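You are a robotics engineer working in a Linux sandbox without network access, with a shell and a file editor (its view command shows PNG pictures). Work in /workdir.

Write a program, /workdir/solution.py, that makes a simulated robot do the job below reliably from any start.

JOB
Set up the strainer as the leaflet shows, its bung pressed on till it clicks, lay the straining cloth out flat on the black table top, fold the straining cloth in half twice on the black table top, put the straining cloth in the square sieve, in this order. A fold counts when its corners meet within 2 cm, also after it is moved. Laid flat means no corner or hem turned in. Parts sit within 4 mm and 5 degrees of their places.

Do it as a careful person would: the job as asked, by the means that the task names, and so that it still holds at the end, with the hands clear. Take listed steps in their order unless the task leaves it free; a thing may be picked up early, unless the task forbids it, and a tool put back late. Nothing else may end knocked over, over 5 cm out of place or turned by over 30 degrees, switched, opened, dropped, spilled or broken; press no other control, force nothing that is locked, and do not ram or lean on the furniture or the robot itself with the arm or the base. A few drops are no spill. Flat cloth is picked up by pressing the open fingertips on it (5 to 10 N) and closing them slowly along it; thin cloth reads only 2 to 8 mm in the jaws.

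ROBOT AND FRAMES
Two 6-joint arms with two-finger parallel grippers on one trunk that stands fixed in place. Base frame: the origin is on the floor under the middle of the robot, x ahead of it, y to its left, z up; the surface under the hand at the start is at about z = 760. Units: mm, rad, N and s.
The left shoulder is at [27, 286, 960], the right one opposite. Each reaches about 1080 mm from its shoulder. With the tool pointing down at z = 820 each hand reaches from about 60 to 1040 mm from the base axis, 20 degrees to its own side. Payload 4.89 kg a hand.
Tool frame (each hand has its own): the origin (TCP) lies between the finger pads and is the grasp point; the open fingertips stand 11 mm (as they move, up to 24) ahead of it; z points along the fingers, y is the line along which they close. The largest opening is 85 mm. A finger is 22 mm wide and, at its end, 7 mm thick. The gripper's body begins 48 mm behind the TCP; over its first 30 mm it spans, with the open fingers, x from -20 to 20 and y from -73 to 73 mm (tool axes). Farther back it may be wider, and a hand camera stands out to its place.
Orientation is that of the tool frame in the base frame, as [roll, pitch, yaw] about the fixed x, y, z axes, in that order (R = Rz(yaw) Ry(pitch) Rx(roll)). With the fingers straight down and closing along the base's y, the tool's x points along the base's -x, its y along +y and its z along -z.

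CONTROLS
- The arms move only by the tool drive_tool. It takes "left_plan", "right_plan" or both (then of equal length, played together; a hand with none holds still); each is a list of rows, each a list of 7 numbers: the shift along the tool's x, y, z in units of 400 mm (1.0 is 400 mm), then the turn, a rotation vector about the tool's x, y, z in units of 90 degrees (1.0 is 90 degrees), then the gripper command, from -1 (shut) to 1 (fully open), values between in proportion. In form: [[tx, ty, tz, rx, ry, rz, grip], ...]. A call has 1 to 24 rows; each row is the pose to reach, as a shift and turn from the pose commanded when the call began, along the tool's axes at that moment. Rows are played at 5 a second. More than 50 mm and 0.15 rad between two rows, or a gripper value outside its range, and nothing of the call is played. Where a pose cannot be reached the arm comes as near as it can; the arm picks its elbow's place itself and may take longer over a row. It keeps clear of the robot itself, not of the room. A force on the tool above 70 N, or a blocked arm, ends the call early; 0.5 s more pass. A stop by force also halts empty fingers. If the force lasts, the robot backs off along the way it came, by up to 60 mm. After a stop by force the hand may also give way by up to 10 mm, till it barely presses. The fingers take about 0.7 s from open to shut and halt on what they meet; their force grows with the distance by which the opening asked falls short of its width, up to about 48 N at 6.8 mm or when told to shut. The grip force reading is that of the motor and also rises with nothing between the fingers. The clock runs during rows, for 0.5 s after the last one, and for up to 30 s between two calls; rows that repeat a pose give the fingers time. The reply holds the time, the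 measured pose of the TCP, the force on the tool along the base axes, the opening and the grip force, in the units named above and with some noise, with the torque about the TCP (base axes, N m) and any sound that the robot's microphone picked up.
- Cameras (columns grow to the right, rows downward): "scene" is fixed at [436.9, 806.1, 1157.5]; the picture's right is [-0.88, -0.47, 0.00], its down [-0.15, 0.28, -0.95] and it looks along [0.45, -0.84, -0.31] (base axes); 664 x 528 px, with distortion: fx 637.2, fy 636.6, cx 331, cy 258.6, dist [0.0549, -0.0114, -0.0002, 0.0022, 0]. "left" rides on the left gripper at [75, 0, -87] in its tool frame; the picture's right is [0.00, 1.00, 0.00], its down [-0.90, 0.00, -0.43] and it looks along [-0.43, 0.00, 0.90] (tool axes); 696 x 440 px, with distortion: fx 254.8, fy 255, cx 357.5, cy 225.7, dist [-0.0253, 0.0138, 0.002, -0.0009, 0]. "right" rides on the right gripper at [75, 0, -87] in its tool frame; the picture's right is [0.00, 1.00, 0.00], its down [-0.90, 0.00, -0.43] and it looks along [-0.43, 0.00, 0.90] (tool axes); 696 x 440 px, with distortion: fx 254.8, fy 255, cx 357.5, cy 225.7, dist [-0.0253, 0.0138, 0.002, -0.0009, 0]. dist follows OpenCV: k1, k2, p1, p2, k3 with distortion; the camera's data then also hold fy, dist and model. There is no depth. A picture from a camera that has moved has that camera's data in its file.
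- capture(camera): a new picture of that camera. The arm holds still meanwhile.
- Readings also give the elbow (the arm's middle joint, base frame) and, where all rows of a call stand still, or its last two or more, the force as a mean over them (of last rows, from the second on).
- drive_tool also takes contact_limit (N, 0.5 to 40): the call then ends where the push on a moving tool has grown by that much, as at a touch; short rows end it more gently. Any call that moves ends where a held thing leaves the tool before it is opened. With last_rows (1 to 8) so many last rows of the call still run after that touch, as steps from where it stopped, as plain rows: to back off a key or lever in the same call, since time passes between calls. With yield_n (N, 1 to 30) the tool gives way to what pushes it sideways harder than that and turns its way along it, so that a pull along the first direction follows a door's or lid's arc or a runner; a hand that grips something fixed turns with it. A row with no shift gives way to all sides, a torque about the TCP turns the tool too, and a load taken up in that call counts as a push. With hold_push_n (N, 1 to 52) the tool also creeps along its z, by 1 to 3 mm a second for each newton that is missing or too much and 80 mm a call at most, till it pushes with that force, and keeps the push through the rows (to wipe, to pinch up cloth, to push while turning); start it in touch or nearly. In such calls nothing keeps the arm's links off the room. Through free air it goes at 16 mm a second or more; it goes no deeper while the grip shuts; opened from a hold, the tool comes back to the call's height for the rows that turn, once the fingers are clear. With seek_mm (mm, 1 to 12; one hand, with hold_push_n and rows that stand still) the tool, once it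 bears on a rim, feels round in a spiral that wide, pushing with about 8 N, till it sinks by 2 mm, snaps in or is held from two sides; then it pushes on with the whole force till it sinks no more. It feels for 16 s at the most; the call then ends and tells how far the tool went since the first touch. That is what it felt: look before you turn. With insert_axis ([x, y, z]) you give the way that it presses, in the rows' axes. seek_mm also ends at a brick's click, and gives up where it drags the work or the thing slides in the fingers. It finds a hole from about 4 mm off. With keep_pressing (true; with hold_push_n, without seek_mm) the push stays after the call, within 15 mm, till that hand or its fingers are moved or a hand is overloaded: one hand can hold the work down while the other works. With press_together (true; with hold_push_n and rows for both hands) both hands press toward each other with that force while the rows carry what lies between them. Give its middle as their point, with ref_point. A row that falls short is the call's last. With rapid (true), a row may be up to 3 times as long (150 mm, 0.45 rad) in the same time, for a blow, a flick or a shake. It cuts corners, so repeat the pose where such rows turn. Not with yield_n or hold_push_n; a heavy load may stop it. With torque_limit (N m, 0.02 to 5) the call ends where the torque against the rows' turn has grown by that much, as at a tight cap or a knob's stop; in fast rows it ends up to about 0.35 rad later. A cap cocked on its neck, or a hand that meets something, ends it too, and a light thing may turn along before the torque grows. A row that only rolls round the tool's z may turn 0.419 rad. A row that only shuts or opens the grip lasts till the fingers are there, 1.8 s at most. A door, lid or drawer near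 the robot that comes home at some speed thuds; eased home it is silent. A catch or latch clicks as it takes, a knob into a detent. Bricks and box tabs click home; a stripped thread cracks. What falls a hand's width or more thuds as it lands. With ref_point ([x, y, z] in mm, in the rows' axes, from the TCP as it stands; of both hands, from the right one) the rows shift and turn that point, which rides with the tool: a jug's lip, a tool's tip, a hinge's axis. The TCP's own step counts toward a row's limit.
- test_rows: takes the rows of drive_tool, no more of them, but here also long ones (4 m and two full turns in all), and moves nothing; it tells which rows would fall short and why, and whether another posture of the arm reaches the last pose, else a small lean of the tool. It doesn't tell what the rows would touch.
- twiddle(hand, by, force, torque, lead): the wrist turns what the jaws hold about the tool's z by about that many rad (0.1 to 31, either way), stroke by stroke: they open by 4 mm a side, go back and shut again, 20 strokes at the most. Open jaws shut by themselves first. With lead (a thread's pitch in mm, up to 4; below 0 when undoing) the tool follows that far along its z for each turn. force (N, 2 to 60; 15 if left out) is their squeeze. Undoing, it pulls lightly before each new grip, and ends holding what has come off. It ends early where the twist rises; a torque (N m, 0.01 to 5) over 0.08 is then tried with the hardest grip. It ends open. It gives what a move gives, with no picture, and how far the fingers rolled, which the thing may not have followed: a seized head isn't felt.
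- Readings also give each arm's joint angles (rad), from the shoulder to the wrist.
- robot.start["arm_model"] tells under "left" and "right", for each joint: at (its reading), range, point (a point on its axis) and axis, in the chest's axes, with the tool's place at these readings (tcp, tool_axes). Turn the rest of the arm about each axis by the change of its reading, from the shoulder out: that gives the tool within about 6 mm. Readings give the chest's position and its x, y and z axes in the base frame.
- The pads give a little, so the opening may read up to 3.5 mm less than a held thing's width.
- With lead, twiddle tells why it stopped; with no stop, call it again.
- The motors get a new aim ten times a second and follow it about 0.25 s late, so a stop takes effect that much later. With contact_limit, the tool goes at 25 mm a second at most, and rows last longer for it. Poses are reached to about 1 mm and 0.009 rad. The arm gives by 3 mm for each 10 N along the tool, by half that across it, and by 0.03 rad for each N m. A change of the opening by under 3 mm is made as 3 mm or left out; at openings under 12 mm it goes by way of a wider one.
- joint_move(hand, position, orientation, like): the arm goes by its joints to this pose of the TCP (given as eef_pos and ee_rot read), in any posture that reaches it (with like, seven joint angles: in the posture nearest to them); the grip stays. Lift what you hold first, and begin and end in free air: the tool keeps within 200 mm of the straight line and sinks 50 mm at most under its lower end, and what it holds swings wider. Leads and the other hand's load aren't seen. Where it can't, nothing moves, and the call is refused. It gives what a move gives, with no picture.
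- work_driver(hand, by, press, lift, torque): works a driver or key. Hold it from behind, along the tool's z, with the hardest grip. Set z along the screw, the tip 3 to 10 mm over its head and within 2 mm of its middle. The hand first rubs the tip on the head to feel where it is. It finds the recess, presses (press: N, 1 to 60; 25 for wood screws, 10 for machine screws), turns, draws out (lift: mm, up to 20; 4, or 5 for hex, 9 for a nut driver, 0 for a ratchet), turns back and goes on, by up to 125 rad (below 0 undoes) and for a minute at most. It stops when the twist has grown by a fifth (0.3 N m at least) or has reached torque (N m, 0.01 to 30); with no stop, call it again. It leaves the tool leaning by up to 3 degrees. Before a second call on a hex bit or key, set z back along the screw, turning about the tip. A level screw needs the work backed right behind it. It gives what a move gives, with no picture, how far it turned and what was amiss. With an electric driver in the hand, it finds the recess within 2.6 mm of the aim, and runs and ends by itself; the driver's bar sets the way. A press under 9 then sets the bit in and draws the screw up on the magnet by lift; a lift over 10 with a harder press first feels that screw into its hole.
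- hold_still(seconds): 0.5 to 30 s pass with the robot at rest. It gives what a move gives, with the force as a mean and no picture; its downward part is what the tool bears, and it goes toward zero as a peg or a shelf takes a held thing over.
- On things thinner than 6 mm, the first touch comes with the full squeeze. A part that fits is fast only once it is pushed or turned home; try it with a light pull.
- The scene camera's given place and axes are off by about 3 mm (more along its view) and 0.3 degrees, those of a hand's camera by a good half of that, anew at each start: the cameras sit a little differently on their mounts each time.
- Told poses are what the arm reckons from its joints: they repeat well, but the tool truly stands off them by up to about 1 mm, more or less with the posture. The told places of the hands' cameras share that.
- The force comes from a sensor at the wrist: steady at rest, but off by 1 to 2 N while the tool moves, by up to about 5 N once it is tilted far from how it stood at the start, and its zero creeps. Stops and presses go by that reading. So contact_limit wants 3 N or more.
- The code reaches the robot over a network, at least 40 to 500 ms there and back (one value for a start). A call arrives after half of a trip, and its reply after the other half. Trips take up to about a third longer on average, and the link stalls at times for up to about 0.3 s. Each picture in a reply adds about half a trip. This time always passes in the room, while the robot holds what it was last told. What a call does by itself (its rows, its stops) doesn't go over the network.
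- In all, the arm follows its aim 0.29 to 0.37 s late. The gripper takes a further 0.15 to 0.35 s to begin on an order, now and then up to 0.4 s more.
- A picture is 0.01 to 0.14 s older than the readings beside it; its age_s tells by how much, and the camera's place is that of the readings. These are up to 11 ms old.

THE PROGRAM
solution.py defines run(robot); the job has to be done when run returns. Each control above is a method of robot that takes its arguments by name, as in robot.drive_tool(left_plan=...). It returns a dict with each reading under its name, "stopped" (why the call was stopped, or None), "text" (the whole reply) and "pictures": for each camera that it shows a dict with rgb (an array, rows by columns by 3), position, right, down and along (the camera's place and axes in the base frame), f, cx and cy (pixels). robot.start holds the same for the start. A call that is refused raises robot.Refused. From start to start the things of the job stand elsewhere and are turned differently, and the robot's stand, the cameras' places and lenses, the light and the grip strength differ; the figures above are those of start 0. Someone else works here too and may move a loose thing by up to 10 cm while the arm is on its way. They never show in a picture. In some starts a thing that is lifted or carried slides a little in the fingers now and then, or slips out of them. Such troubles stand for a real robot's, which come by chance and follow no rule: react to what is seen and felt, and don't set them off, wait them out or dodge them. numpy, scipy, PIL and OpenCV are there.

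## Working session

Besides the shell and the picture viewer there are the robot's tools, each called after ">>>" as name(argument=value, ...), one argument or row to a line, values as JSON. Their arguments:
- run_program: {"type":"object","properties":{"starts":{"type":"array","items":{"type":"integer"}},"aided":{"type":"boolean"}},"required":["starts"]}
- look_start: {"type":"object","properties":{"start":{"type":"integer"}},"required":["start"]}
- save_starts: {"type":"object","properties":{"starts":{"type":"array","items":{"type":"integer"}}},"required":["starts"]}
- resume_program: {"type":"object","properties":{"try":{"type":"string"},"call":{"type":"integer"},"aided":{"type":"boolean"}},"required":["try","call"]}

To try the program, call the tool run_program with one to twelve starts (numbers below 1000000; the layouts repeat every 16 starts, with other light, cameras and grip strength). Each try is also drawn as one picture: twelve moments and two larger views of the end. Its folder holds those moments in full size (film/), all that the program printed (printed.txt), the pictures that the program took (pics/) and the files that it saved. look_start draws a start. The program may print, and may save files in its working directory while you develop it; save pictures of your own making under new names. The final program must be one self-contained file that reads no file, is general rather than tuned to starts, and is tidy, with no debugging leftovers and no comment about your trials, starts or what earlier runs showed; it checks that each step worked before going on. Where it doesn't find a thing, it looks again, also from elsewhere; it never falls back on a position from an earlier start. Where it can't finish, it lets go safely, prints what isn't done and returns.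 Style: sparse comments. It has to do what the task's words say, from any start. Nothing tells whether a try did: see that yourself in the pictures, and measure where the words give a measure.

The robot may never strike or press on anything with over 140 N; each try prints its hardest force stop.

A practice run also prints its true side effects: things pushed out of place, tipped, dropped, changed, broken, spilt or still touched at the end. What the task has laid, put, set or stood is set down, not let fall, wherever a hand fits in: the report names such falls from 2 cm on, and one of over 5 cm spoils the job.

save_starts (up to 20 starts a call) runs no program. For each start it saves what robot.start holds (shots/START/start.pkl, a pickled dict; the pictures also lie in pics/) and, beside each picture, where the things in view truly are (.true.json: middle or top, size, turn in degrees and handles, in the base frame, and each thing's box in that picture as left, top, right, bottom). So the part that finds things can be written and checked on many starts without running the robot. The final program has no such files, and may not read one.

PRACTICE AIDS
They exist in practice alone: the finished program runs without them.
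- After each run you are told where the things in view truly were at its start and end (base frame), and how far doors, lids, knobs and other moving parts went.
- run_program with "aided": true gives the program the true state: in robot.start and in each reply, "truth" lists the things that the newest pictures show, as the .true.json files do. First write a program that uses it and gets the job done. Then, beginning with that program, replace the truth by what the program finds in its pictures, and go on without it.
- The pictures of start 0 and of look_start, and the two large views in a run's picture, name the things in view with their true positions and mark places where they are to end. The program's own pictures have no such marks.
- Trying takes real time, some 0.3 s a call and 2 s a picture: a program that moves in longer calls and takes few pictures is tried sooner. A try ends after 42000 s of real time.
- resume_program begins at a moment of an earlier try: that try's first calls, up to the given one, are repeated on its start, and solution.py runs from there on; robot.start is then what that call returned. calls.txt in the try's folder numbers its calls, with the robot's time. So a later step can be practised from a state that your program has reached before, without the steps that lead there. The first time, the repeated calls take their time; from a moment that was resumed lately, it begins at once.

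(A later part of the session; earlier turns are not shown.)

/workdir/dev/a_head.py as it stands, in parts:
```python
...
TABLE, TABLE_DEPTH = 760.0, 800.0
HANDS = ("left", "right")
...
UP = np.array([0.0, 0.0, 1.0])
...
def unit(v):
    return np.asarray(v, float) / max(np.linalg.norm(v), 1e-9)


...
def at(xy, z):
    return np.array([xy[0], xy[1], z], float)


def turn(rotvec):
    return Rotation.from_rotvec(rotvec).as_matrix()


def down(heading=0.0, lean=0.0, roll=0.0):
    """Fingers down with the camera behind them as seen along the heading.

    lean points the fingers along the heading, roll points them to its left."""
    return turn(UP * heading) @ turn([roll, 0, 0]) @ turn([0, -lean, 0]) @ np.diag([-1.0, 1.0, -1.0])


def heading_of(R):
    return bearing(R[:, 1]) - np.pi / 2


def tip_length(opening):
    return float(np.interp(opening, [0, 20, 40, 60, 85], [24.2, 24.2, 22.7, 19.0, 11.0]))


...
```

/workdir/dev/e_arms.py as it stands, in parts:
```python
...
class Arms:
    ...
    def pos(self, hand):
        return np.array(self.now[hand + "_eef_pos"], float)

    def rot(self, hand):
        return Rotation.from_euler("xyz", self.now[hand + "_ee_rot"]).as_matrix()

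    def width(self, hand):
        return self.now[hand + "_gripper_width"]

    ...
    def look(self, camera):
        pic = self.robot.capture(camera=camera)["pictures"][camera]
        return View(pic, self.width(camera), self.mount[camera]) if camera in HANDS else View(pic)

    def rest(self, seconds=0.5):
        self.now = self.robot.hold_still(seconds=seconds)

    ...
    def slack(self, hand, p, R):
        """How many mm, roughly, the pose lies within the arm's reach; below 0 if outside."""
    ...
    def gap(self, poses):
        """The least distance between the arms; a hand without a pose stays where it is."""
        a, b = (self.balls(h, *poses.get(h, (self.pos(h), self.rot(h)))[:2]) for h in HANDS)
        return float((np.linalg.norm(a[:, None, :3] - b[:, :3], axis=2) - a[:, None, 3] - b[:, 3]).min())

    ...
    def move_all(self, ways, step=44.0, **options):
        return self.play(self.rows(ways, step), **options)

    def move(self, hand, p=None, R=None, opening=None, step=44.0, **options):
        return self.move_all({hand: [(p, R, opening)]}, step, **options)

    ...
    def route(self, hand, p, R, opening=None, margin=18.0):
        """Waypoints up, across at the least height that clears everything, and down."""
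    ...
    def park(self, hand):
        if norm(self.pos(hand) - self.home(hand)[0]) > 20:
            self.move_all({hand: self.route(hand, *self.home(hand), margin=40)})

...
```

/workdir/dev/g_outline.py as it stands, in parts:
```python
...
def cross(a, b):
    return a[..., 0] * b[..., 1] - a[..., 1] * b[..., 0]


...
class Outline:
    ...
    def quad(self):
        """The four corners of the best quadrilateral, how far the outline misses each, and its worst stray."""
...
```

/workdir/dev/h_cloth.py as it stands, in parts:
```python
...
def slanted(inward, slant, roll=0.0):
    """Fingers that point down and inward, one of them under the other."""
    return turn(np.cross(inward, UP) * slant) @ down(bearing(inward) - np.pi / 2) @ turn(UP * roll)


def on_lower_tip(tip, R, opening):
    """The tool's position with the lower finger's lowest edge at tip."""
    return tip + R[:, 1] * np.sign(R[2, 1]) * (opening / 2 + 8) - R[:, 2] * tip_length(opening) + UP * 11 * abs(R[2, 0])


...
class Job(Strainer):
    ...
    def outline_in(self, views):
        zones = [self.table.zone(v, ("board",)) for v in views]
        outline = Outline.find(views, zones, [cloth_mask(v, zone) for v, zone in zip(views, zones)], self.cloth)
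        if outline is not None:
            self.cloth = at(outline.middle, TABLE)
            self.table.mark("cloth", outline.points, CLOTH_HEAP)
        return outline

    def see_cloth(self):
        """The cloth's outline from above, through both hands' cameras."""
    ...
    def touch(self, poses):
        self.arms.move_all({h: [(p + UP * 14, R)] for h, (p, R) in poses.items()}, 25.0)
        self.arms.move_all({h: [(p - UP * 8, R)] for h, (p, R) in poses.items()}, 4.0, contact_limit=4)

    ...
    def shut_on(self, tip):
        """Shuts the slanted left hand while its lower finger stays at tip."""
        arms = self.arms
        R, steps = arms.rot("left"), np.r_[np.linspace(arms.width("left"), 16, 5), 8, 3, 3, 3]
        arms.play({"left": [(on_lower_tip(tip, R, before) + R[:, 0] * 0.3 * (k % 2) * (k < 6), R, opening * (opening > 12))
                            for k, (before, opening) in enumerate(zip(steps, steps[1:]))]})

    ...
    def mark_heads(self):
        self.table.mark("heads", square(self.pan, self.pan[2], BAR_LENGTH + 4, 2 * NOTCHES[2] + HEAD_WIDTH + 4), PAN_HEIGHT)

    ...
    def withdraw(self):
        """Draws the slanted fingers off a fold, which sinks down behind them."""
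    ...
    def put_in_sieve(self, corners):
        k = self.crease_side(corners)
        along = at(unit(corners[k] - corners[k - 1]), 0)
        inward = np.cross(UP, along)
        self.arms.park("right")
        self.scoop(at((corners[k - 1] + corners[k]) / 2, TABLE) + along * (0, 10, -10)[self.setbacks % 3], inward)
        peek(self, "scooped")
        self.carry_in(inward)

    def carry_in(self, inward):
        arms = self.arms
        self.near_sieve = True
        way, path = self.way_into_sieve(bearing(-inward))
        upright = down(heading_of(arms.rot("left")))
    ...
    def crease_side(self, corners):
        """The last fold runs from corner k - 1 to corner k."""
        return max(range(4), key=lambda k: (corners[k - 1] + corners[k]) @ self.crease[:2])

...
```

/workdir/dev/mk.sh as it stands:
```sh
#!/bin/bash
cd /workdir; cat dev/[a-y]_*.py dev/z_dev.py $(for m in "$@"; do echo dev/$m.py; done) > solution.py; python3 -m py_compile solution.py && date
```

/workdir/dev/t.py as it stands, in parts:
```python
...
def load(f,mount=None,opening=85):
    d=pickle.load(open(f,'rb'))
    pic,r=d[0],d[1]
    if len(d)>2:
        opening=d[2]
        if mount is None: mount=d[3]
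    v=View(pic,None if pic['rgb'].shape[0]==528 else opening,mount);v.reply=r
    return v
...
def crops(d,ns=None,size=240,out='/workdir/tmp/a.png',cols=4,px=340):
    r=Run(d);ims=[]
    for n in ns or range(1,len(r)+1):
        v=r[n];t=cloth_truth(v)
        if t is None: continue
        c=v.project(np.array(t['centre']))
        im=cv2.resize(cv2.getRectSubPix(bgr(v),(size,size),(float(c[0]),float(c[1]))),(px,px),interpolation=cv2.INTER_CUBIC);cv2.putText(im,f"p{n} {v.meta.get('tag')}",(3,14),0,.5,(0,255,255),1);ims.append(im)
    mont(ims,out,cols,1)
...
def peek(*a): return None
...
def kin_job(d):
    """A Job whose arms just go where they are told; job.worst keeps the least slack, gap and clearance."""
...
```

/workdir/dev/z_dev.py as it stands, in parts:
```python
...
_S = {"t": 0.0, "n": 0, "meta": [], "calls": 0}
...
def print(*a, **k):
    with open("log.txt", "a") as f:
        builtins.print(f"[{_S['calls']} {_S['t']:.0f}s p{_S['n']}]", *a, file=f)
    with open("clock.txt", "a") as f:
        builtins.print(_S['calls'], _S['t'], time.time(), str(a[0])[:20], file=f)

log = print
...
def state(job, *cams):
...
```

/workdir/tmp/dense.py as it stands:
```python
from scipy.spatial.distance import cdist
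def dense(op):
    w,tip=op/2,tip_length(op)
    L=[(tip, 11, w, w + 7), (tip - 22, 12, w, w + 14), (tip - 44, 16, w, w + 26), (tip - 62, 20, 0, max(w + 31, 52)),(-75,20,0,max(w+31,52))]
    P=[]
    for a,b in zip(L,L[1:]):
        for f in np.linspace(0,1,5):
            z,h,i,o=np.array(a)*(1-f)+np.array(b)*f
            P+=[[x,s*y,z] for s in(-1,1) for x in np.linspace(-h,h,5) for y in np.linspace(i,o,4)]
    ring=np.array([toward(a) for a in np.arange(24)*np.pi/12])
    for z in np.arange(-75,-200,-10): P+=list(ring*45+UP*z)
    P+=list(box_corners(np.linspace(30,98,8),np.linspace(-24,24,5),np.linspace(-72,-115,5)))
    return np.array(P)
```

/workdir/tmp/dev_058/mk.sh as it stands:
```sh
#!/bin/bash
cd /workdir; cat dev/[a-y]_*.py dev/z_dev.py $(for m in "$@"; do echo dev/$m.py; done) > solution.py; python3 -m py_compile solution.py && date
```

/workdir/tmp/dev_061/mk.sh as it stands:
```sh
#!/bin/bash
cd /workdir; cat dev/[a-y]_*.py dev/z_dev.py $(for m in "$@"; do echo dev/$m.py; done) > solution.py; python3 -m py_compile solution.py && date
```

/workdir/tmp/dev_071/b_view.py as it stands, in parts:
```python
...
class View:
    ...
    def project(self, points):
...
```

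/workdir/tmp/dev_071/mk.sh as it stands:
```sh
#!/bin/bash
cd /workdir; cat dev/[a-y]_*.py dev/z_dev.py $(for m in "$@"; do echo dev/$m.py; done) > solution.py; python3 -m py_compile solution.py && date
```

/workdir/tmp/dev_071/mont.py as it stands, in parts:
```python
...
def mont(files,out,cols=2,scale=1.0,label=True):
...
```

View /workdir/tmp/a.png

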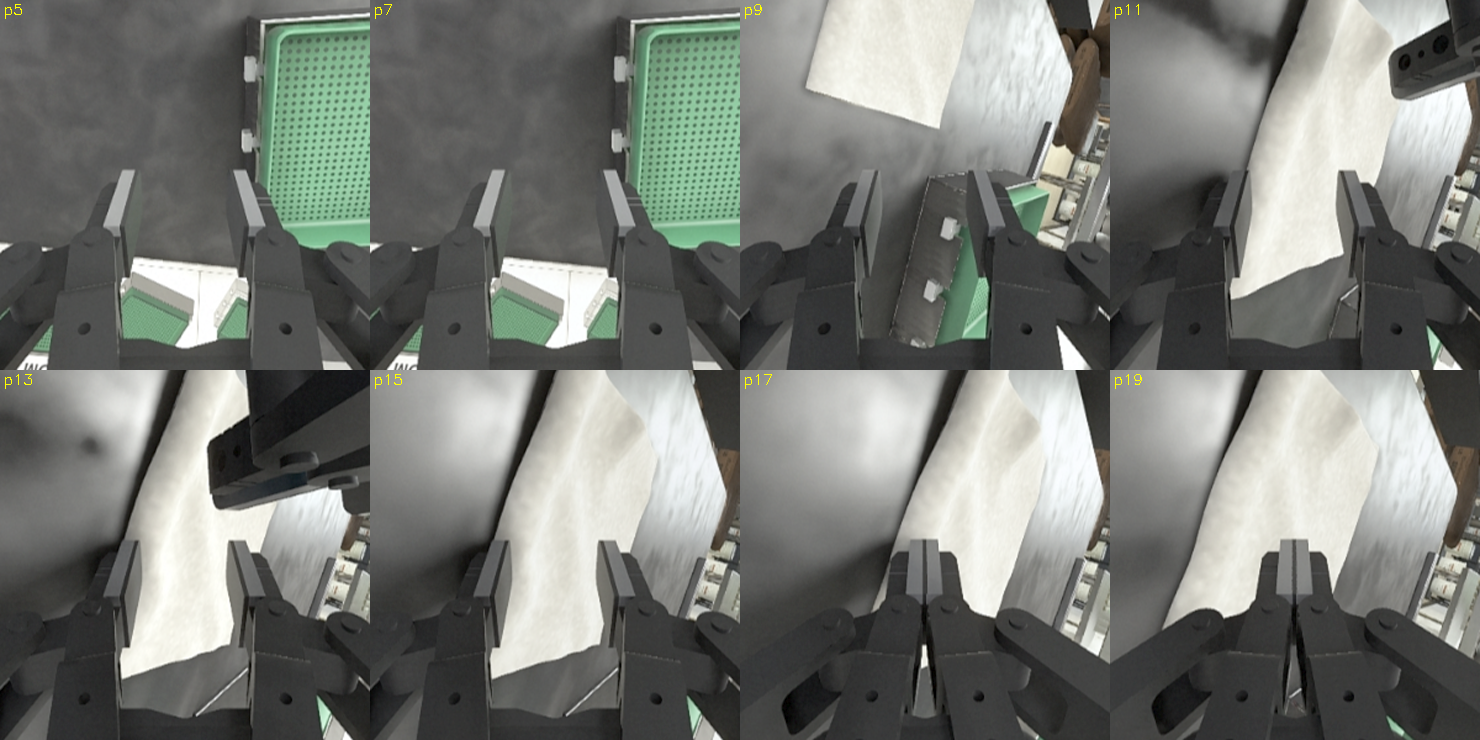

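```bash
cd /workdir; dev/py <<'E'
crops('120_start39',[3,4,6,10],size=150,cols=4,px=370)
E
```

```text
(no output)
```

View /workdir/tmp/a.png

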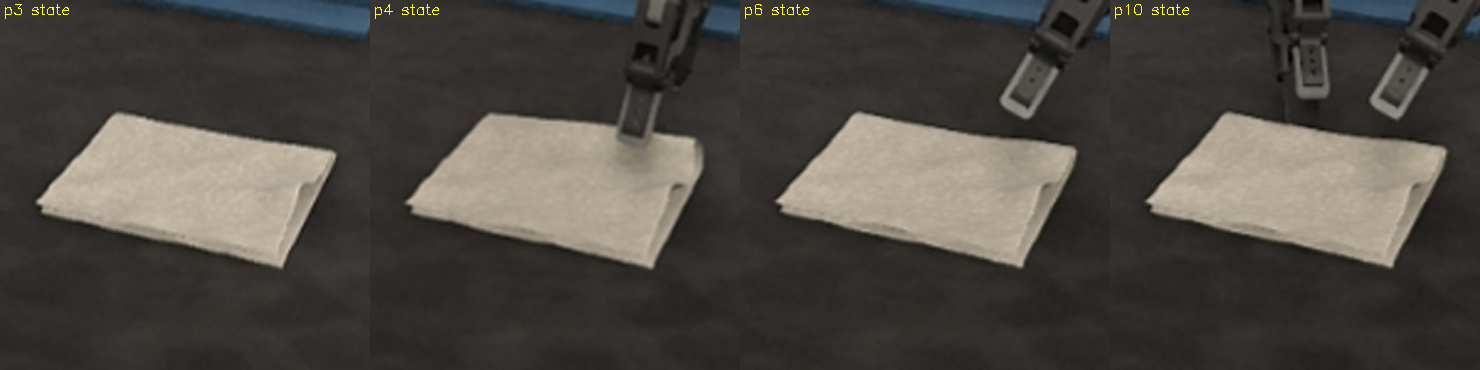

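```bash
cd /workdir; cat > dev/x.py <<'E'

def on_lip(lip, R, opening):
    return lip + R[:, 1] * np.sign(R[2, 1]) * opening / 2 - R[:, 2] * tip_length(opening)

def lip_of(arms, h):
    return arms.pos(h) - on_lip(np.zeros(3), arms.rot(h), arms.width(h))

def EXP(job):
    arms = job.arms
    job.mark_heads()
    job.crease = np.array(CREASE)
    job.cloth = np.array(NEAR)
    o = job.outline_in([arms.look(h) for h in HANDS]) if SEEN else job.see_cloth()
    corners = o.quad()[0]
    k = job.crease_side(corners)
    along = at(unit(corners[k] - corners[k - 1]), 0)
    inward = np.cross(UP, along)
    mid0 = at((corners[k - 1] + corners[k]) / 2, TABLE)
    _S["cloth"] = False
    K0 = peek(job).mean(0)
    W, D = 56, 30
    arms.move("left", at(mid0 + along * 220 + inward * 110, TABLE + 230), slanted(inward, 0, FLIP), 60.0)
    first = True
    for name, path in PATHS.items():
        mid = mid0 + inward * ((peek(job).mean(0) - K0) @ inward)
        Q = slanted(inward, path[0][2])
        base = mid - along * D
        p = on_lower_tip(base - inward * 14, Q, W)
        arms.move_all({"right": arms.route("right", p + UP * 40, Q, W) if first else [(p + UP * 40, Q)]})
        job.touch({"right": (p, Q)})
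        if first:
            RL = slanted(turn(UP * 0.7) @ inward, 0.9, FLIP)
            arms.move("left", on_lower_tip(mid + along * 150 - inward * 20 + UP * 90, RL, 60), RL, step=30.0)
            arms.move("left", on_lower_tip(mid + along * 95 - inward * 55 + UP * 15, RL, 60), RL, step=30.0)
        first = False
        z0 = lip_of(arms, "right")[2] + 0.2
        def rpose(x, z, s, rho=0):
            Q = turn(-inward * rho) @ slanted(inward, s)
            return on_lip(at(base, z0) + inward * x + UP * z, Q, W), Q
        arms.move_all({"right": [rpose(*q) for q in path[:2]]}, 3.0)
        for q in path[2:]:
            arms.move_all({"right": [rpose(*q)]}, 3.0)
            _S["tag"] = "grip"; arms.look("left")
        arms.move_all({"right": [rpose(-20, 40, 0.4)]}, 8.0)
        log(name, (mid - mid0).round(), arms.gap({}))
    log("STATE", state(job))

CREASE, NEAR, SEEN = [0.3, -0.95, 0], [400.0, 110.0, TABLE], True
FLIP = 0.0
PATHS = {"A": [(7, 0, .3), (10, 8, .3), (13, 16, .3), (17, 24, .3), (21, 32, .3), (26, 40, .3)],
         "B": [(7, 0, .3), (10, 8, .4), (13, 16, .6), (17, 24, .75), (21, 32, .75), (26, 40, .75)],
         "C": [(7, 0, .3), (14, 8, .4), (21, 16, .6), (28, 24, .75), (35, 32, .75), (42, 40, .75)],
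         "D": [(10, 0, .5), (20, 8, .5), (30, 16, .5), (40, 24, .5), (50, 32, .5), (60, 40, .5)]}
E
dev/mk.sh stdata m18 x
```

```text
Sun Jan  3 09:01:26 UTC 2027
```

>>> resume_program(
  try="115_start39",
  call=331,
  aided=true,
)

```text
start 39: the program ran to its end; ended at 776 s after 63 calls; force stops 0; side effects: none; picture: runs/121_start39/film.png
truly, at the start (base frame, mm): straining pan middle [602.0, 342.0, 790.0], turned -81.0 degrees; support bar middle [398.0, -309.0, 781.0], turned -84.0 degrees; support bar middle [443.0, -303.0, 781.0], turned -84.0 degrees; support bar middle [489.0, -298.0, 781.0], turned -84.0 degrees; square sieve middle [668.0, -323.0, 786.0], turned -39.0 degrees; drain bung middle [465.0, 168.0, 772.0], turned 95.0 degrees; straining cloth middle [624.0, -8.0, 778.0], its own corners [[616.0, -38.0, 761.0], [695.0, -56.0, 770.0], [708.0, 47.0, 761.0], [486.0, 25.0, 761.0]], 33% lying open; black table top top [625.0, 50.0, 760.0], turned 0.0 degrees; square sieve top [668.0, -323.0, 772.0], turned -39.0 degrees; sieve board middle [565.0, -290.0, 768.0], turned -84.0 degrees; strainer leaflet middle [923.0, 137.0, 893.0], turned -93.0 degrees
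truly, at the end (base frame, mm): straining pan middle [602.0, 342.0, 790.0], turned -81.0 degrees; support bar middle [533.0, 333.0, 803.0], turned -81.0 degrees; support bar middle [601.0, 343.0, 803.0], turned -80.0 degrees; support bar middle [672.0, 354.0, 803.0], turned -81.0 degrees; square sieve middle [602.0, 341.0, 827.0], turned 9.0 degrees; straining cloth middle [389.0, 122.0, 762.0], its own corners [[463.0, 198.0, 767.0], [458.0, 201.0, 762.0], [455.0, 201.0, 761.0], [457.0, 196.0, 761.0]], 26% lying open; black table top top [625.0, 50.0, 760.0], turned 0.0 degrees; square sieve top [602.0, 341.0, 813.0], turned -81.0 degrees; sieve board middle [565.0, -290.0, 768.0], turned -84.0 degrees; strainer leaflet middle [923.0, 137.0, 893.0], turned -93.0 degrees
```

```bash
cd /workdir; grep -v truth runs/121_start39/log.txt | cut -c1-250; dev/py <<'E'
r=Run('121_start39');ims=[]
for n in range(1,len(r)+1):
    v=r[n]
    if v.meta.get('tag')!='grip': continue
    c=v.project(np.array([372,60,772.]))
    im=cv2.resize(cv2.getRectSubPix(bgr(v),(220,300),(float(c[0]),float(c[1]))),(275,375),interpolation=cv2.INTER_CUBIC)
    im=np.ascontiguousarray(np.rot90((255*(im/255.)**.7).astype(np.uint8)));cv2.putText(im,f"p{n}",(3,14),0,.5,(0,255,255),1);ims.append(im)
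mont(ims,'/workdir/tmp/a.png',4,1)
E
```

```text
[20 718s p8] A [0. 0. 0.] 65.22476755637797
[34 736s p13] B [-0.  0.  0.] 65.39239011383364
[48 755s p18] C [-0.  0.  0.] 64.67173148150243
[62 775s p23] D [-0.  0.  0.] 64.17871528591581
[63 775s p24] STATE ([(60.5, [478, 4, 46]), (56.1, [364, 37, 53])], [[463, 198, 7], [458, 201, 2], [455, 201, 1], [457, 196, 1]], 'gap', 10)
```

View /workdir/tmp/a.png

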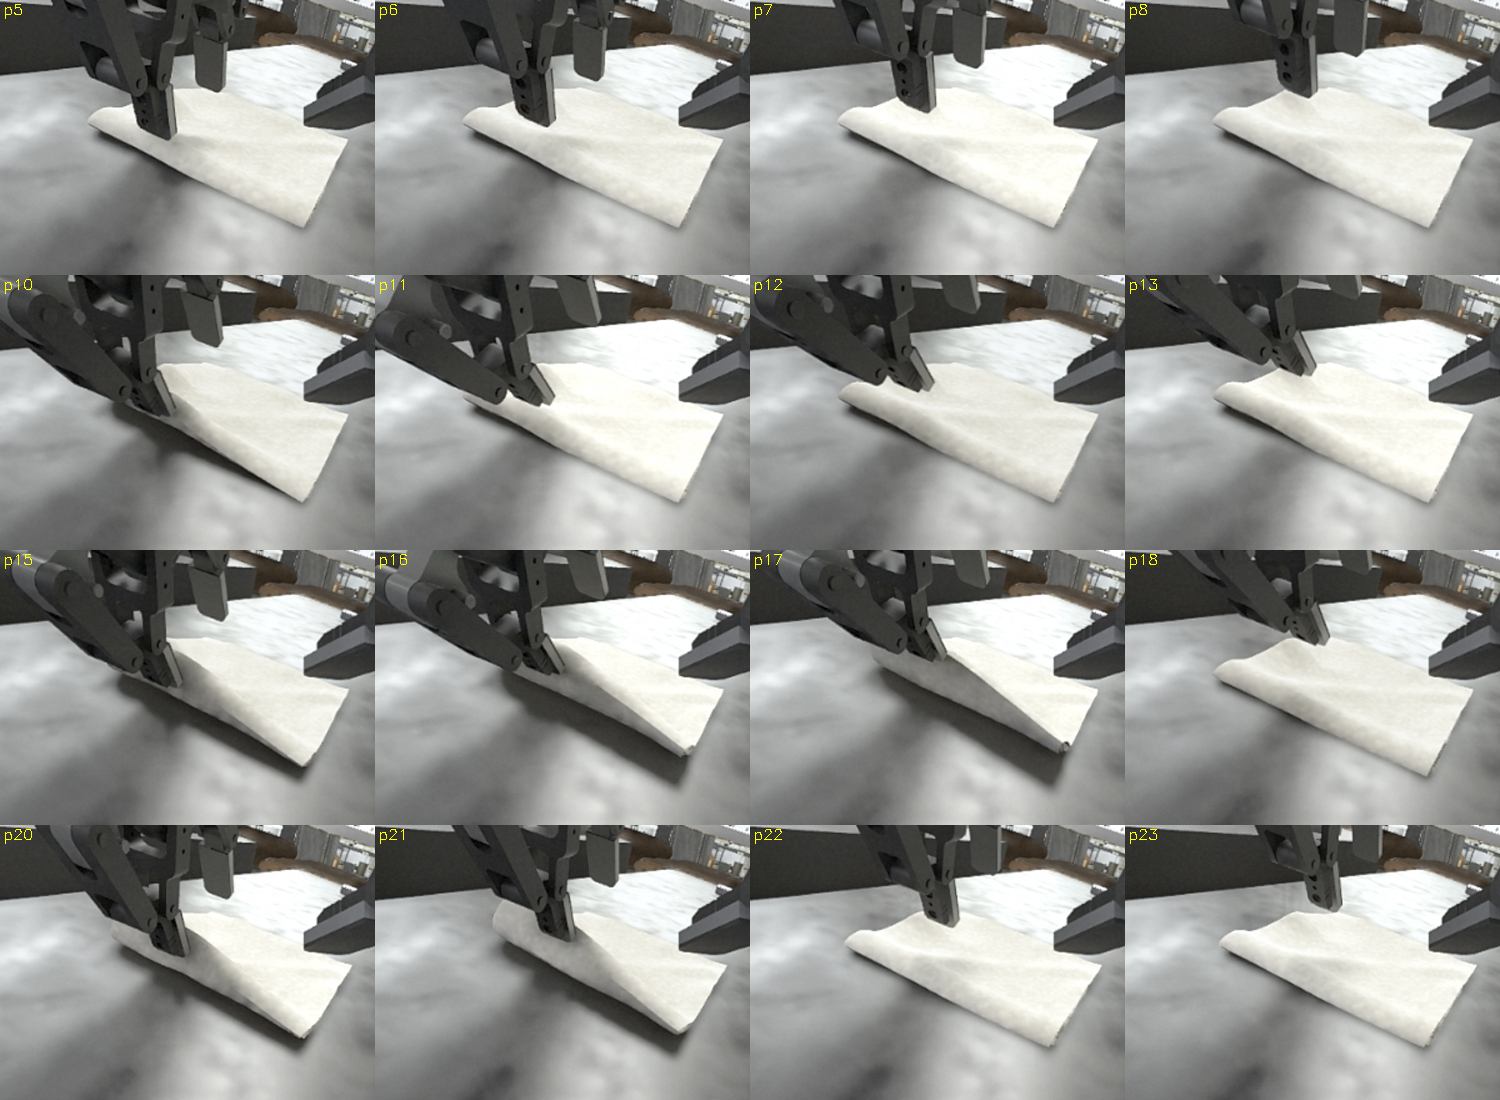

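```bash
cd /workdir; cat > tmp/k6.py <<'E'
exec(open('/workdir/tmp/dense.py').read())
from scipy.spatial import cKDTree
M=pickle.load(open('/workdir/tmp/mids.pkl','rb'))
job=kin_job(LAYOUTS[0]);arms=job.arms
def lipq(lip,R,w): return lip + R[:,1]*np.sign(R[2,1])*w/2 - R[:,2]*tip_length(w)
def poses(mid,inward,c):
    wR,sR,yR,rho,sL,yL,fL,d=c
    along=np.cross(inward,UP)
    iR=turn(-UP*yR)@inward;iL=turn(UP*yL)@inward
    Q=turn(-iR*rho)@slanted(iR,sR);R=slanted(iL,sL,fL)
    pr=lipq(mid-along*d+inward*31+UP*25,Q,wR)
    return [((lipq(mid+inward*x+UP*6-iL*b,R,36),R),(pr,Q)) for x,b in ((40,0),(40,35))]
for c in itertools.product((56,),(0.55,0.75),(0.3,0.5),(0,0.2),(0.9,),(0.3,0.5),(0,np.pi),(40,)):
    hh=[]
    for (pl,R),(pr,Q) in poses(np.array([480,40,TABLE]),np.array([0,1.,0]),c):
        hh.append(cKDTree(pl+dense(36)@R.T).query(pr+dense(c[0])@Q.T)[0].min())
    g=[];s=[]
    for L,(mid,inw,H) in M.items():
        l,r=poses(mid,inw,c)[0]
        g.append(arms.gap({'left':l,'right':r}));s.append(min(arms.slack('left',*l),arms.slack('right',*r)))
    print(np.round(c,2),np.round([min(hh),min(g),np.median(g),min(s)]))
E
dev/py < tmp/k6.py
```

```text
[56.    0.55  0.3   0.    0.9   0.3   0.   40.  ] [  2. -16. -16. 137.]
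[56.    0.55  0.3   0.    0.9   0.3   3.14 40.  ] [  4. -14. -11. 137.]
[56.    0.55  0.3   0.    0.9   0.5   0.   40.  ] [  2.  -2.  -2. 134.]
[56.    0.55  0.3   0.    0.9   0.5   3.14 40.  ] [  5.  -1.  -1. 134.]
[56.    0.55  0.3   0.2   0.9   0.3   0.   40.  ] [  2. -10. -10. 117.]
[56.    0.55  0.3   0.2   0.9   0.3   3.14 40.  ] [ 16.  12.  12. 117.]
[56.    0.55  0.3   0.2   0.9   0.5   0.   40.  ] [  6.   7.   7. 117.]
[56.    0.55  0.3   0.2   0.9   0.5   3.14 40.  ] [ 19.  11.  11. 117.]
[56.    0.55  0.5   0.    0.9   0.3   0.   40.  ] [  1.  -9.  -9. 129.]
[56.    0.55  0.5   0.    0.9   0.3   3.14 40.  ] [  3.  -5.  -5. 129.]
[56.    0.55  0.5   0.    0.9   0.5   0.   40.  ] [  5.  -2.  -2. 129.]
[56.    0.55  0.5   0.    0.9   0.5   3.14 40.  ] [  5.  -2.  -2. 129.]
[56.    0.55  0.5   0.2   0.9   0.3   0.   40.  ] [  5.  -0.  -0. 120.]
[56.    0.55  0.5   0.2   0.9   0.3   3.14 40.  ] [ 14.   9.   9. 120.]
[56.    0.55  0.5   0.2   0.9   0.5   0.   40.  ] [ 14.   8.   8. 120.]
[56.    0.55  0.5   0.2   0.9   0.5   3.14 40.  ] [ 14.   8.   8. 120.]
[56.    0.75  0.3   0.    0.9   0.3   0.   40.  ] [  3. -17. -17. 102.]
[56.    0.75  0.3   0.    0.9   0.3   3.14 40.  ] [  3.  -3.  -1. 102.]
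[56.    0.75  0.3   0.    0.9   0.5   0.   40.  ] [  3.  -6.  -6. 102.]
[56.    0.75  0.3   0.    0.9   0.5   3.14 40.  ] [  8.   2.   2. 102.]
[56.    0.75  0.3   0.2   0.9   0.3   0.   40.  ] [  1. -12. -12.  87.]
[56.    0.75  0.3   0.2   0.9   0.3   3.14 40.  ] [13. 15. 15. 87.]
[56.    0.75  0.3   0.2   0.9   0.5   0.   40.  ] [ 3.  5.  5. 87.]
[56.    0.75  0.3   0.2   0.9   0.5   3.14 40.  ] [21. 14. 14. 87.]
[56.    0.75  0.5   0.    0.9   0.3   0.   40.  ] [  1. -12. -12.  93.]
[56.    0.75  0.5   0.    0.9   0.3   3.14 40.  ] [ 4.  0.  0. 93.]
[56.    0.75  0.5   0.    0.9   0.5   0.   40.  ] [ 3.  2.  2. 93.]
[56.    0.75  0.5   0.    0.9   0.5   3.14 40.  ] [ 7.  3.  3. 93.]
[56.    0.75  0.5   0.2   0.9   0.3   0.   40.  ] [ 1. -1. -1. 87.]
[56.    0.75  0.5   0.2   0.9   0.3   3.14 40.  ] [16. 13. 13. 87.]
[56.    0.75  0.5   0.2   0.9   0.5   0.   40.  ] [ 8. 12. 12. 87.]
[56.    0.75  0.5   0.2   0.9   0.5   3.14 40.  ] [17. 12. 12. 87.]
```

```bash
cd /workdir; sed -i 's/^for c in itertools.product.*/for c in itertools.product((44,),(0.7,),(0,0.2),(0.3,0.45),(0.9,),(0.2,0.4),(np.pi,),(34,40)):/' tmp/k6.py; dev/py < tmp/k6.py
```

```text
[44.    0.7   0.    0.3   0.9   0.2   3.14 34.  ] [  3. -11.  -5.  93.]
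[44.    0.7   0.    0.3   0.9   0.2   3.14 40.  ] [ 4. -5.  0. 88.]
[44.    0.7   0.    0.3   0.9   0.4   3.14 34.  ] [ 7. 14. 14. 93.]
[44.    0.7   0.    0.3   0.9   0.4   3.14 40.  ] [12. 20. 20. 88.]
[44.    0.7   0.    0.45  0.9   0.2   3.14 34.  ] [ 7.  6.  6. 78.]
[44.    0.7   0.    0.45  0.9   0.2   3.14 40.  ] [12. 11. 11. 73.]
[44.    0.7   0.    0.45  0.9   0.4   3.14 34.  ] [19. 19. 19. 78.]
[44.    0.7   0.    0.45  0.9   0.4   3.14 40.  ] [24. 24. 24. 73.]
[44.    0.7   0.2   0.3   0.9   0.2   3.14 34.  ] [ 8. 12. 12. 87.]
[44.    0.7   0.2   0.3   0.9   0.2   3.14 40.  ] [12. 18. 18. 82.]
[44.    0.7   0.2   0.3   0.9   0.4   3.14 34.  ] [13. 13. 13. 87.]
[44.    0.7   0.2   0.3   0.9   0.4   3.14 40.  ] [17. 19. 19. 82.]
[44.    0.7   0.2   0.45  0.9   0.2   3.14 34.  ] [16. 19. 19. 78.]
[44.    0.7   0.2   0.45  0.9   0.2   3.14 40.  ] [22. 24. 24. 74.]
[44.    0.7   0.2   0.45  0.9   0.4   3.14 34.  ] [16. 17. 17. 78.]
[44.    0.7   0.2   0.45  0.9   0.4   3.14 40.  ] [21. 23. 23. 74.]
```

```bash
cd /workdir; cat > dev/x.py <<'E'

def on_lip(lip, R, opening):
    return lip + R[:, 1] * np.sign(R[2, 1]) * opening / 2 - R[:, 2] * tip_length(opening)

def lip_of(arms, h):
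    return arms.pos(h) - on_lip(np.zeros(3), arms.rot(h), arms.width(h))

def EXP(job):
    arms = job.arms
    job.mark_heads()
    job.crease = np.array(CREASE)
    job.cloth = np.array(NEAR)
    o = job.outline_in([arms.look(h) for h in HANDS]) if SEEN else job.see_cloth()
    corners = o.quad()[0]
    k = job.crease_side(corners)
    along = at(unit(corners[k] - corners[k - 1]), 0)
    inward = np.cross(UP, along)
    mid0 = at((corners[k - 1] + corners[k]) / 2, TABLE)
    _S["cloth"] = False
    K0 = peek(job).mean(0)
    W, D, YAW = 44, 38, 0.35
    arms.move("left", at(mid0 + along * 200 + inward * 110, TABLE + 230), slanted(inward, 0, np.pi), 36.0)
    iL = turn(UP * YAW) @ inward
    RL = slanted(iL, 0.9, np.pi)
    first = True
    for path, X in TRIALS:
        mid = mid0 + inward * ((peek(job).mean(0) - K0) @ inward)
        base = mid - along * D
        def rpose(x, z, s, rho=0):
            Q = turn(-inward * rho) @ slanted(turn(-UP * 0.1) @ inward, s)
            return on_lip(at(base, z0) + inward * x + UP * z, Q, W), Q
        def show(tag, *cams):
            log("STATE", tag, [(lip_of(arms, h) - mid).round() for h in HANDS], round(arms.gap({})), state(job, *cams))
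        z0 = TABLE
        Q = rpose(*path[0])[1]
        p = on_lower_tip(base - inward * 14, Q, W)
        arms.move_all({"right": arms.route("right", p + UP * 40, Q, W) if first else [(p + UP * 40, Q)]})
        job.touch({"right": (p, Q)})
        z0 = lip_of(arms, "right")[2] + 0.2
        end = mid + inward * X + UP * 1.5
        arms.move("left", on_lower_tip(mid + along * 120 - inward * 20 + UP * 80, RL, 36), RL, 36.0, step=30.0)
        first = False
        arms.move_all({"right": [rpose(*q) for q in path]}, 3.0)
        arms.move_all({"left": [(on_lower_tip(end - iL * 55 + UP * 30, RL, 36),), (on_lower_tip(end - iL * 50, RL, 36),)]}, 12.0); show("before", "left")
        arms.move("left", on_lower_tip(end, RL, 36), step=5.0); show("under", "left")
        q = rpose(0, 50, .7, .45)
        arms.move_all({"right": [rpose(10, 22, .7, .4), (q[0] - along * 60, q[1])]}, 6.0); show("off", "left")
        job.shut_on(end)
        arms.move("left", arms.pos("left") + UP * 16 + inward * 4, step=6.0); show("up", "left")
        job.withdraw()
        arms.move("left", arms.pos("left") + along * 150 + UP * 40, opening=36.0)
    log("STATE", state(job))

CREASE, NEAR, SEEN = [0.3, -0.95, 0], [400.0, 110.0, TABLE], True
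TRIALS = [([(9, 0, .3, 0), (17, 8, .4, .05), (25, 16, .55, .2), (32, 24, .7, .4)], 40),
          ([(9, 0, .3, 0), (17, 8, .4, .05), (25, 16, .55, .2), (32, 24, .7, .4)], 50),
          ([(11, 0, .3, 0), (19, 8, .4, .1), (29, 18, .6, .35)], 42)]
E
dev/mk.sh stdata m18 x
```

```text
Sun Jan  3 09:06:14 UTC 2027
```

>>> resume_program(
  try="115_start39",
  call=331,
  aided=true,
)

```text
start 39: the program ran to its end; ended at 814 s after 74 calls; force stops 0; side effects: none; picture: runs/122_start39/film.png
truly, at the start (base frame, mm): straining pan middle [602.0, 342.0, 790.0], turned -81.0 degrees; support bar middle [398.0, -309.0, 781.0], turned -84.0 degrees; support bar middle [443.0, -303.0, 781.0], turned -84.0 degrees; support bar middle [489.0, -298.0, 781.0], turned -84.0 degrees; square sieve middle [668.0, -323.0, 786.0], turned -39.0 degrees; drain bung middle [465.0, 168.0, 772.0], turned 95.0 degrees; straining cloth middle [624.0, -8.0, 778.0], its own corners [[616.0, -38.0, 761.0], [695.0, -56.0, 770.0], [708.0, 47.0, 761.0], [486.0, 25.0, 761.0]], 33% lying open; black table top top [625.0, 50.0, 760.0], turned 0.0 degrees; square sieve top [668.0, -323.0, 772.0], turned -39.0 degrees; sieve board middle [565.0, -290.0, 768.0], turned -84.0 degrees; strainer leaflet middle [923.0, 137.0, 893.0], turned -93.0 degrees
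truly, at the end (base frame, mm): straining pan middle [602.0, 342.0, 790.0], turned -81.0 degrees; support bar middle [533.0, 333.0, 803.0], turned -81.0 degrees; support bar middle [601.0, 343.0, 803.0], turned -80.0 degrees; support bar middle [672.0, 354.0, 803.0], turned -81.0 degrees; square sieve middle [602.0, 341.0, 827.0], turned 9.0 degrees; straining cloth middle [373.0, 169.0, 762.0], its own corners [[448.0, 245.0, 766.0], [443.0, 248.0, 762.0], [440.0, 247.0, 761.0], [442.0, 242.0, 761.0]], 27% lying open; black table top top [625.0, 50.0, 760.0], turned 0.0 degrees; square sieve top [602.0, 341.0, 813.0], turned -81.0 degrees; strainer leaflet middle [923.0, 137.0, 893.0], turned -93.0 degrees; sieve board middle [565.0, -290.0, 768.0], turned -84.0 degrees
```

```bash
cd /workdir; dev/gp 122_start39 240
```

```text
[13 714s p6] STATE before [array([15.,-1., 8.]),array([-41., 28., 25.])] 33 ([(36.3,[404,42,22]),(44.7,[348,78,39])],[[462,198,6],[457,200,2],[454,199,1],[456,195,1]],'gap',9)
[16 718s p8] STATE under [array([-5.,44., 8.]),array([-41., 28., 25.])] 21 ([(36.3,[384,88,22]),(44.7,[348,78,39])],[[462,206,6],[456,209,2],[453,208,1],[455,203,1]],'gap',10)
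[19 723s p10] STATE off [array([-5.,44., 8.]),array([-98.,-10., 52.])] 80 ([(36.3,[384,88,22]),(44.7,[290,40,65])],[[462,206,6],[456,209,2],[453,208,1],[455,203,1]],'gap',10)
[23 728s p12] STATE up [array([-7.,49.,24.]),array([-97.,-10., 52.])] 84 ([(2.7,[387,83,25]),(44.7,[290,40,65])],[[461,210,6],[456,212,2],[453,212,1],[455,207,1]],'gap',9)
[36 753s p15] STATE before [array([14., 9., 9.]),array([-41., 28., 24.])] 33 ([(35.9,[402,65,23]),(44.7,[346,91,38])],[[461,210,7],[456,213,2],[453,212,1],[455,207,1]],'gap',10)
[39 757s p17] STATE under [array([-7.,55., 8.]),array([-41., 28., 24.])] 25 ([(35.9,[381,111,22]),(44.7,[346,91,38])],[[457,225,6],[452,228,2],[449,228,1],[451,223,1]],'gap',9)
[42 762s p19] STATE off [array([-7.,55., 8.]),array([-97.,-10., 52.])] 78 ([(35.9,[381,111,22]),(44.7,[289,53,65])],[[457,225,6],[452,229,2],[449,228,1],[451,223,1]],'gap',9)
[46 767s p21] STATE up [array([-8.,58.,23.]),array([-97.,-10., 52.])] 83 ([(2.7,[385,106,24]),(44.7,[289,53,65])],[[455,230,6],[450,233,2],[447,233,1],[449,228,1]],'gap',9)
[59 791s p24] STATE before [array([14., 2., 9.]),array([-41., 24., 19.])] 33 ([(35.7,[400,80,23]),(44.7,[346,110,31])],[[455,230,7],[450,234,2],[447,233,1],[449,228,1]],'gap',10)
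[62 795s p26] STATE under [array([-6.,47., 8.]),array([-41., 24., 19.])] 19 ([(35.7,[380,124,22]),(44.7,[346,110,31])],[[453,237,6],[448,240,2],[445,240,1],[447,235,1]],'gap',9)
[65 800s p28] STATE off [array([-6.,46., 8.]),array([-97., -9., 51.])] 80 ([(35.7,[380,124,22]),(44.7,[287,75,65])],[[453,237,6],[448,240,2],[445,240,1],[447,235,1]],'gap',9)
[69 805s p30] STATE up [array([-6.,50.,23.]),array([-97., -9., 51.])] 85 ([(2.7,[384,119,24]),(44.7,[287,75,65])],[[448,245,6],[443,248,2],[440,247,1],[442,242,1]],'gap',9)
[74 814s p31] STATE ([(35.7,[548,104,158]),(44.7,[287,75,65])],[[448,245,6],[443,248,2],[440,247,1],[442,242,1]],'gap',9)
```

View /workdir/tmp/a.png

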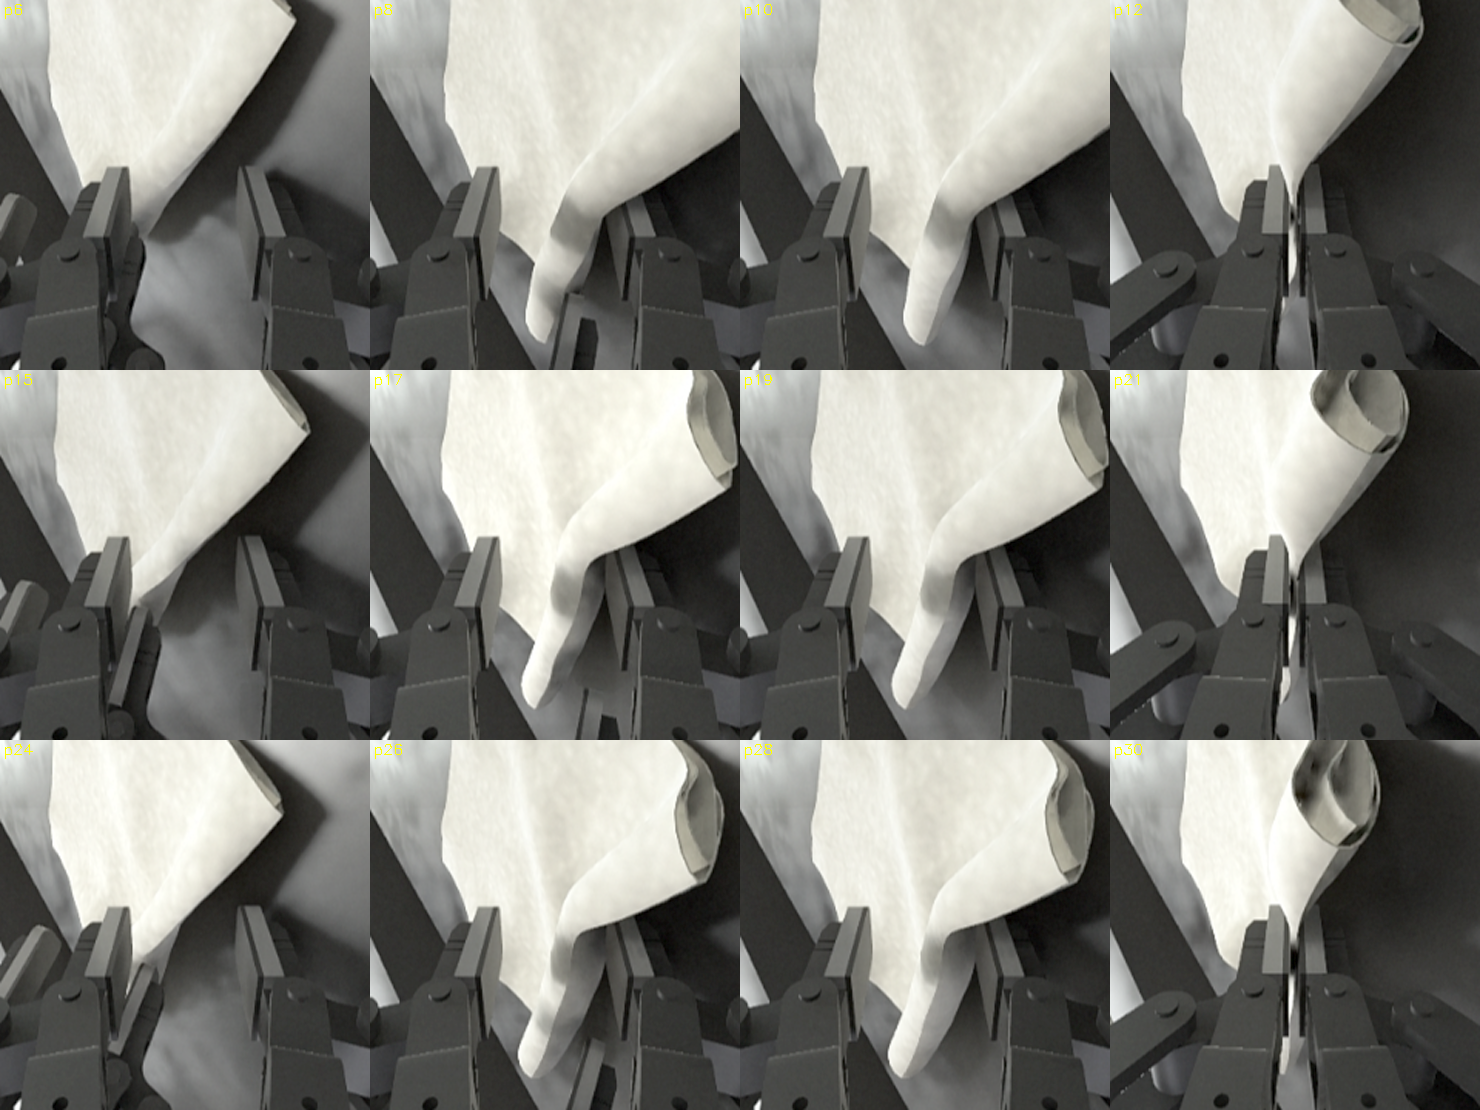

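```bash
cd /workdir; grep -h "STATE shut" runs/115_start*/log.txt | sed -E 's/.*\(\[\(([0-9.]+),.*/\1/' | tr '\n' ' '; echo; grep -H "STATE shut" runs/115_start39/log.txt | cut -c1-140; grep -h "STATE deeper" runs/*/log.txt | cut -c1-60 | tail -12
python3 - <<'E'
s=open('dev/x.py').read()
s=s.replace('''        job.withdraw()
        arms.move("left", arms.pos("left") + along * 150 + UP * 40, opening=36.0)
''','''        arms.park("right")
        U = down(heading_of(arms.rot("left")))
        tip = arms.tip("left") + inward * 85 + UP * 185
        for tilt in (0.35, 0.0, 0.6):
            R = turn(-iL * tilt * SIGN) @ U
            arms.move("left", tip - R[:, 2] * 24, R, step=12.0); arms.rest(1.0)
            K = peek(job, "hang")
            log("HANG", tilt, arms.width("left"), ((K - tip) @ np.array([np.cross(iL, UP), iL, UP]).T).round().tolist())
''').replace('''; show("before", "left")''','').replace('''; show("under", "left")''','').replace('''; show("off", "left")''','')
s=s[:s.index('TRIALS = [')]+'''SIGN = -1
TRIALS = [([(9, 0, .3, 0), (17, 8, .4, .05), (25, 16, .55, .2), (32, 24, .7, .4)], 44)]
'''
open('dev/x.py','w').write(s)
E
dev/mk.sh stdata m18 x
```

```text
2.0 2.0 2.1 2.1 1.9 
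runs/115_start39/log.txt:[317 656s p81] STATE shut [13.8  14.58 13.06 15.86] 220.20076 ([(2.1, [476, -94, 23]), (2.1, [370, -108, 28])], [[5
runs/115_start39/log.txt:[536 1172s p119] STATE shut [13.7  11.32 11.66 12.32] 203.55945 ([(2.1, [528, -70, 22]), (2.1, [425, -107, 27])], [
[59 632s p17] STATE deeper ([(2.8, [478, 96, 7]), (84.7, [44
[65 654s p22] STATE deeper ([(2.8, [482, 100, 7]), (85.0, [4
[422 972s p100] STATE deeper ([(0.0, [435, 245, 8]), (85.2, 
[602 1409s p134] STATE deeper ([(2.5, [468, 203, 9]), (85.2,
[608 1428s p136] STATE deeper ([(3.2, [459, 227, 7]), (85.2,
[580 1280s p115] STATE deeper ([(2.9, [416, 67, 7]), (85.1, 
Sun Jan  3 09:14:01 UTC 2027
```

>>> resume_program(
  try="115_start39",
  call=331,
  aided=true,
)

```text
start 39: the program ran to its end; ended at 746 s after 28 calls; force stops 0; side effects: st cloth is still touched; picture: runs/123_start39/film.png
truly, at the start (base frame, mm): straining pan middle [602.0, 342.0, 790.0], turned -81.0 degrees; support bar middle [398.0, -309.0, 781.0], turned -84.0 degrees; support bar middle [443.0, -303.0, 781.0], turned -84.0 degrees; support bar middle [489.0, -298.0, 781.0], turned -84.0 degrees; square sieve middle [668.0, -323.0, 786.0], turned -39.0 degrees; drain bung middle [465.0, 168.0, 772.0], turned 95.0 degrees; straining cloth middle [624.0, -8.0, 778.0], its own corners [[616.0, -38.0, 761.0], [695.0, -56.0, 770.0], [708.0, 47.0, 761.0], [486.0, 25.0, 761.0]], 33% lying open; black table top top [625.0, 50.0, 760.0], turned 0.0 degrees; square sieve top [668.0, -323.0, 772.0], turned -39.0 degrees; sieve board middle [565.0, -290.0, 768.0], turned -84.0 degrees; strainer leaflet middle [923.0, 137.0, 893.0], turned -93.0 degrees
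truly, at the end (base frame, mm): straining pan middle [602.0, 342.0, 790.0], turned -81.0 degrees; support bar middle [533.0, 333.0, 803.0], turned -81.0 degrees; support bar middle [601.0, 343.0, 803.0], turned -80.0 degrees; support bar middle [672.0, 354.0, 803.0], turned -81.0 degrees; square sieve middle [602.0, 341.0, 827.0], turned 9.0 degrees; straining cloth middle [365.0, 167.0, 909.0], its own corners [[418.0, 204.0, 821.0], [412.0, 189.0, 819.0], [414.0, 179.0, 822.0], [408.0, 175.0, 824.0]], 7% lying open; black table top top [625.0, 50.0, 760.0], turned 0.0 degrees; square sieve top [602.0, 341.0, 813.0], turned -81.0 degrees; sieve board middle [565.0, -290.0, 768.0], turned -84.0 degrees
```

```bash
cd /workdir; grep -v truth runs/123_start39/log.txt | cut -c1-220; dev/py <<'E'
crops('123_start39',[7,8,9],size=260,cols=3,px=450)
E
```

```text
[17 725s p6] STATE up [array([-7., 52., 24.]), array([-97., -10.,  51.])] 84 ([(2.7, [387, 86, 25]), (44.7, [291, 40, 65])], [[458, 219, 6], [453, 220, 2], [449, 219, 1], [452, 215, 1]], 'gap', 10)
[21 737s p7] HANG 0.35 2.7 [[82.0, 7.0, -134.0], [71.0, -4.0, -139.0], [66.0, -13.0, -137.0], [61.0, -11.0, -136.0]]
[24 740s p8] HANG 0.0 2.7 [[109.0, -19.0, -106.0], [95.0, -29.0, -113.0], [90.0, -35.0, -112.0], [89.0, -35.0, -111.0]]
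[27 745s p9] HANG 0.6 2.7 [[50.0, 13.0, -149.0], [38.0, 2.0, -151.0], [35.0, -8.0, -148.0], [28.0, -9.0, -146.0]]
[28 745s p10] STATE ([(2.7, [379, 171, 210]), (44.7, [439, -460, 248])], [[418, 204, 61], [412, 189, 59], [414, 179, 62], [408, 175, 64]], 'gap', 30)
```

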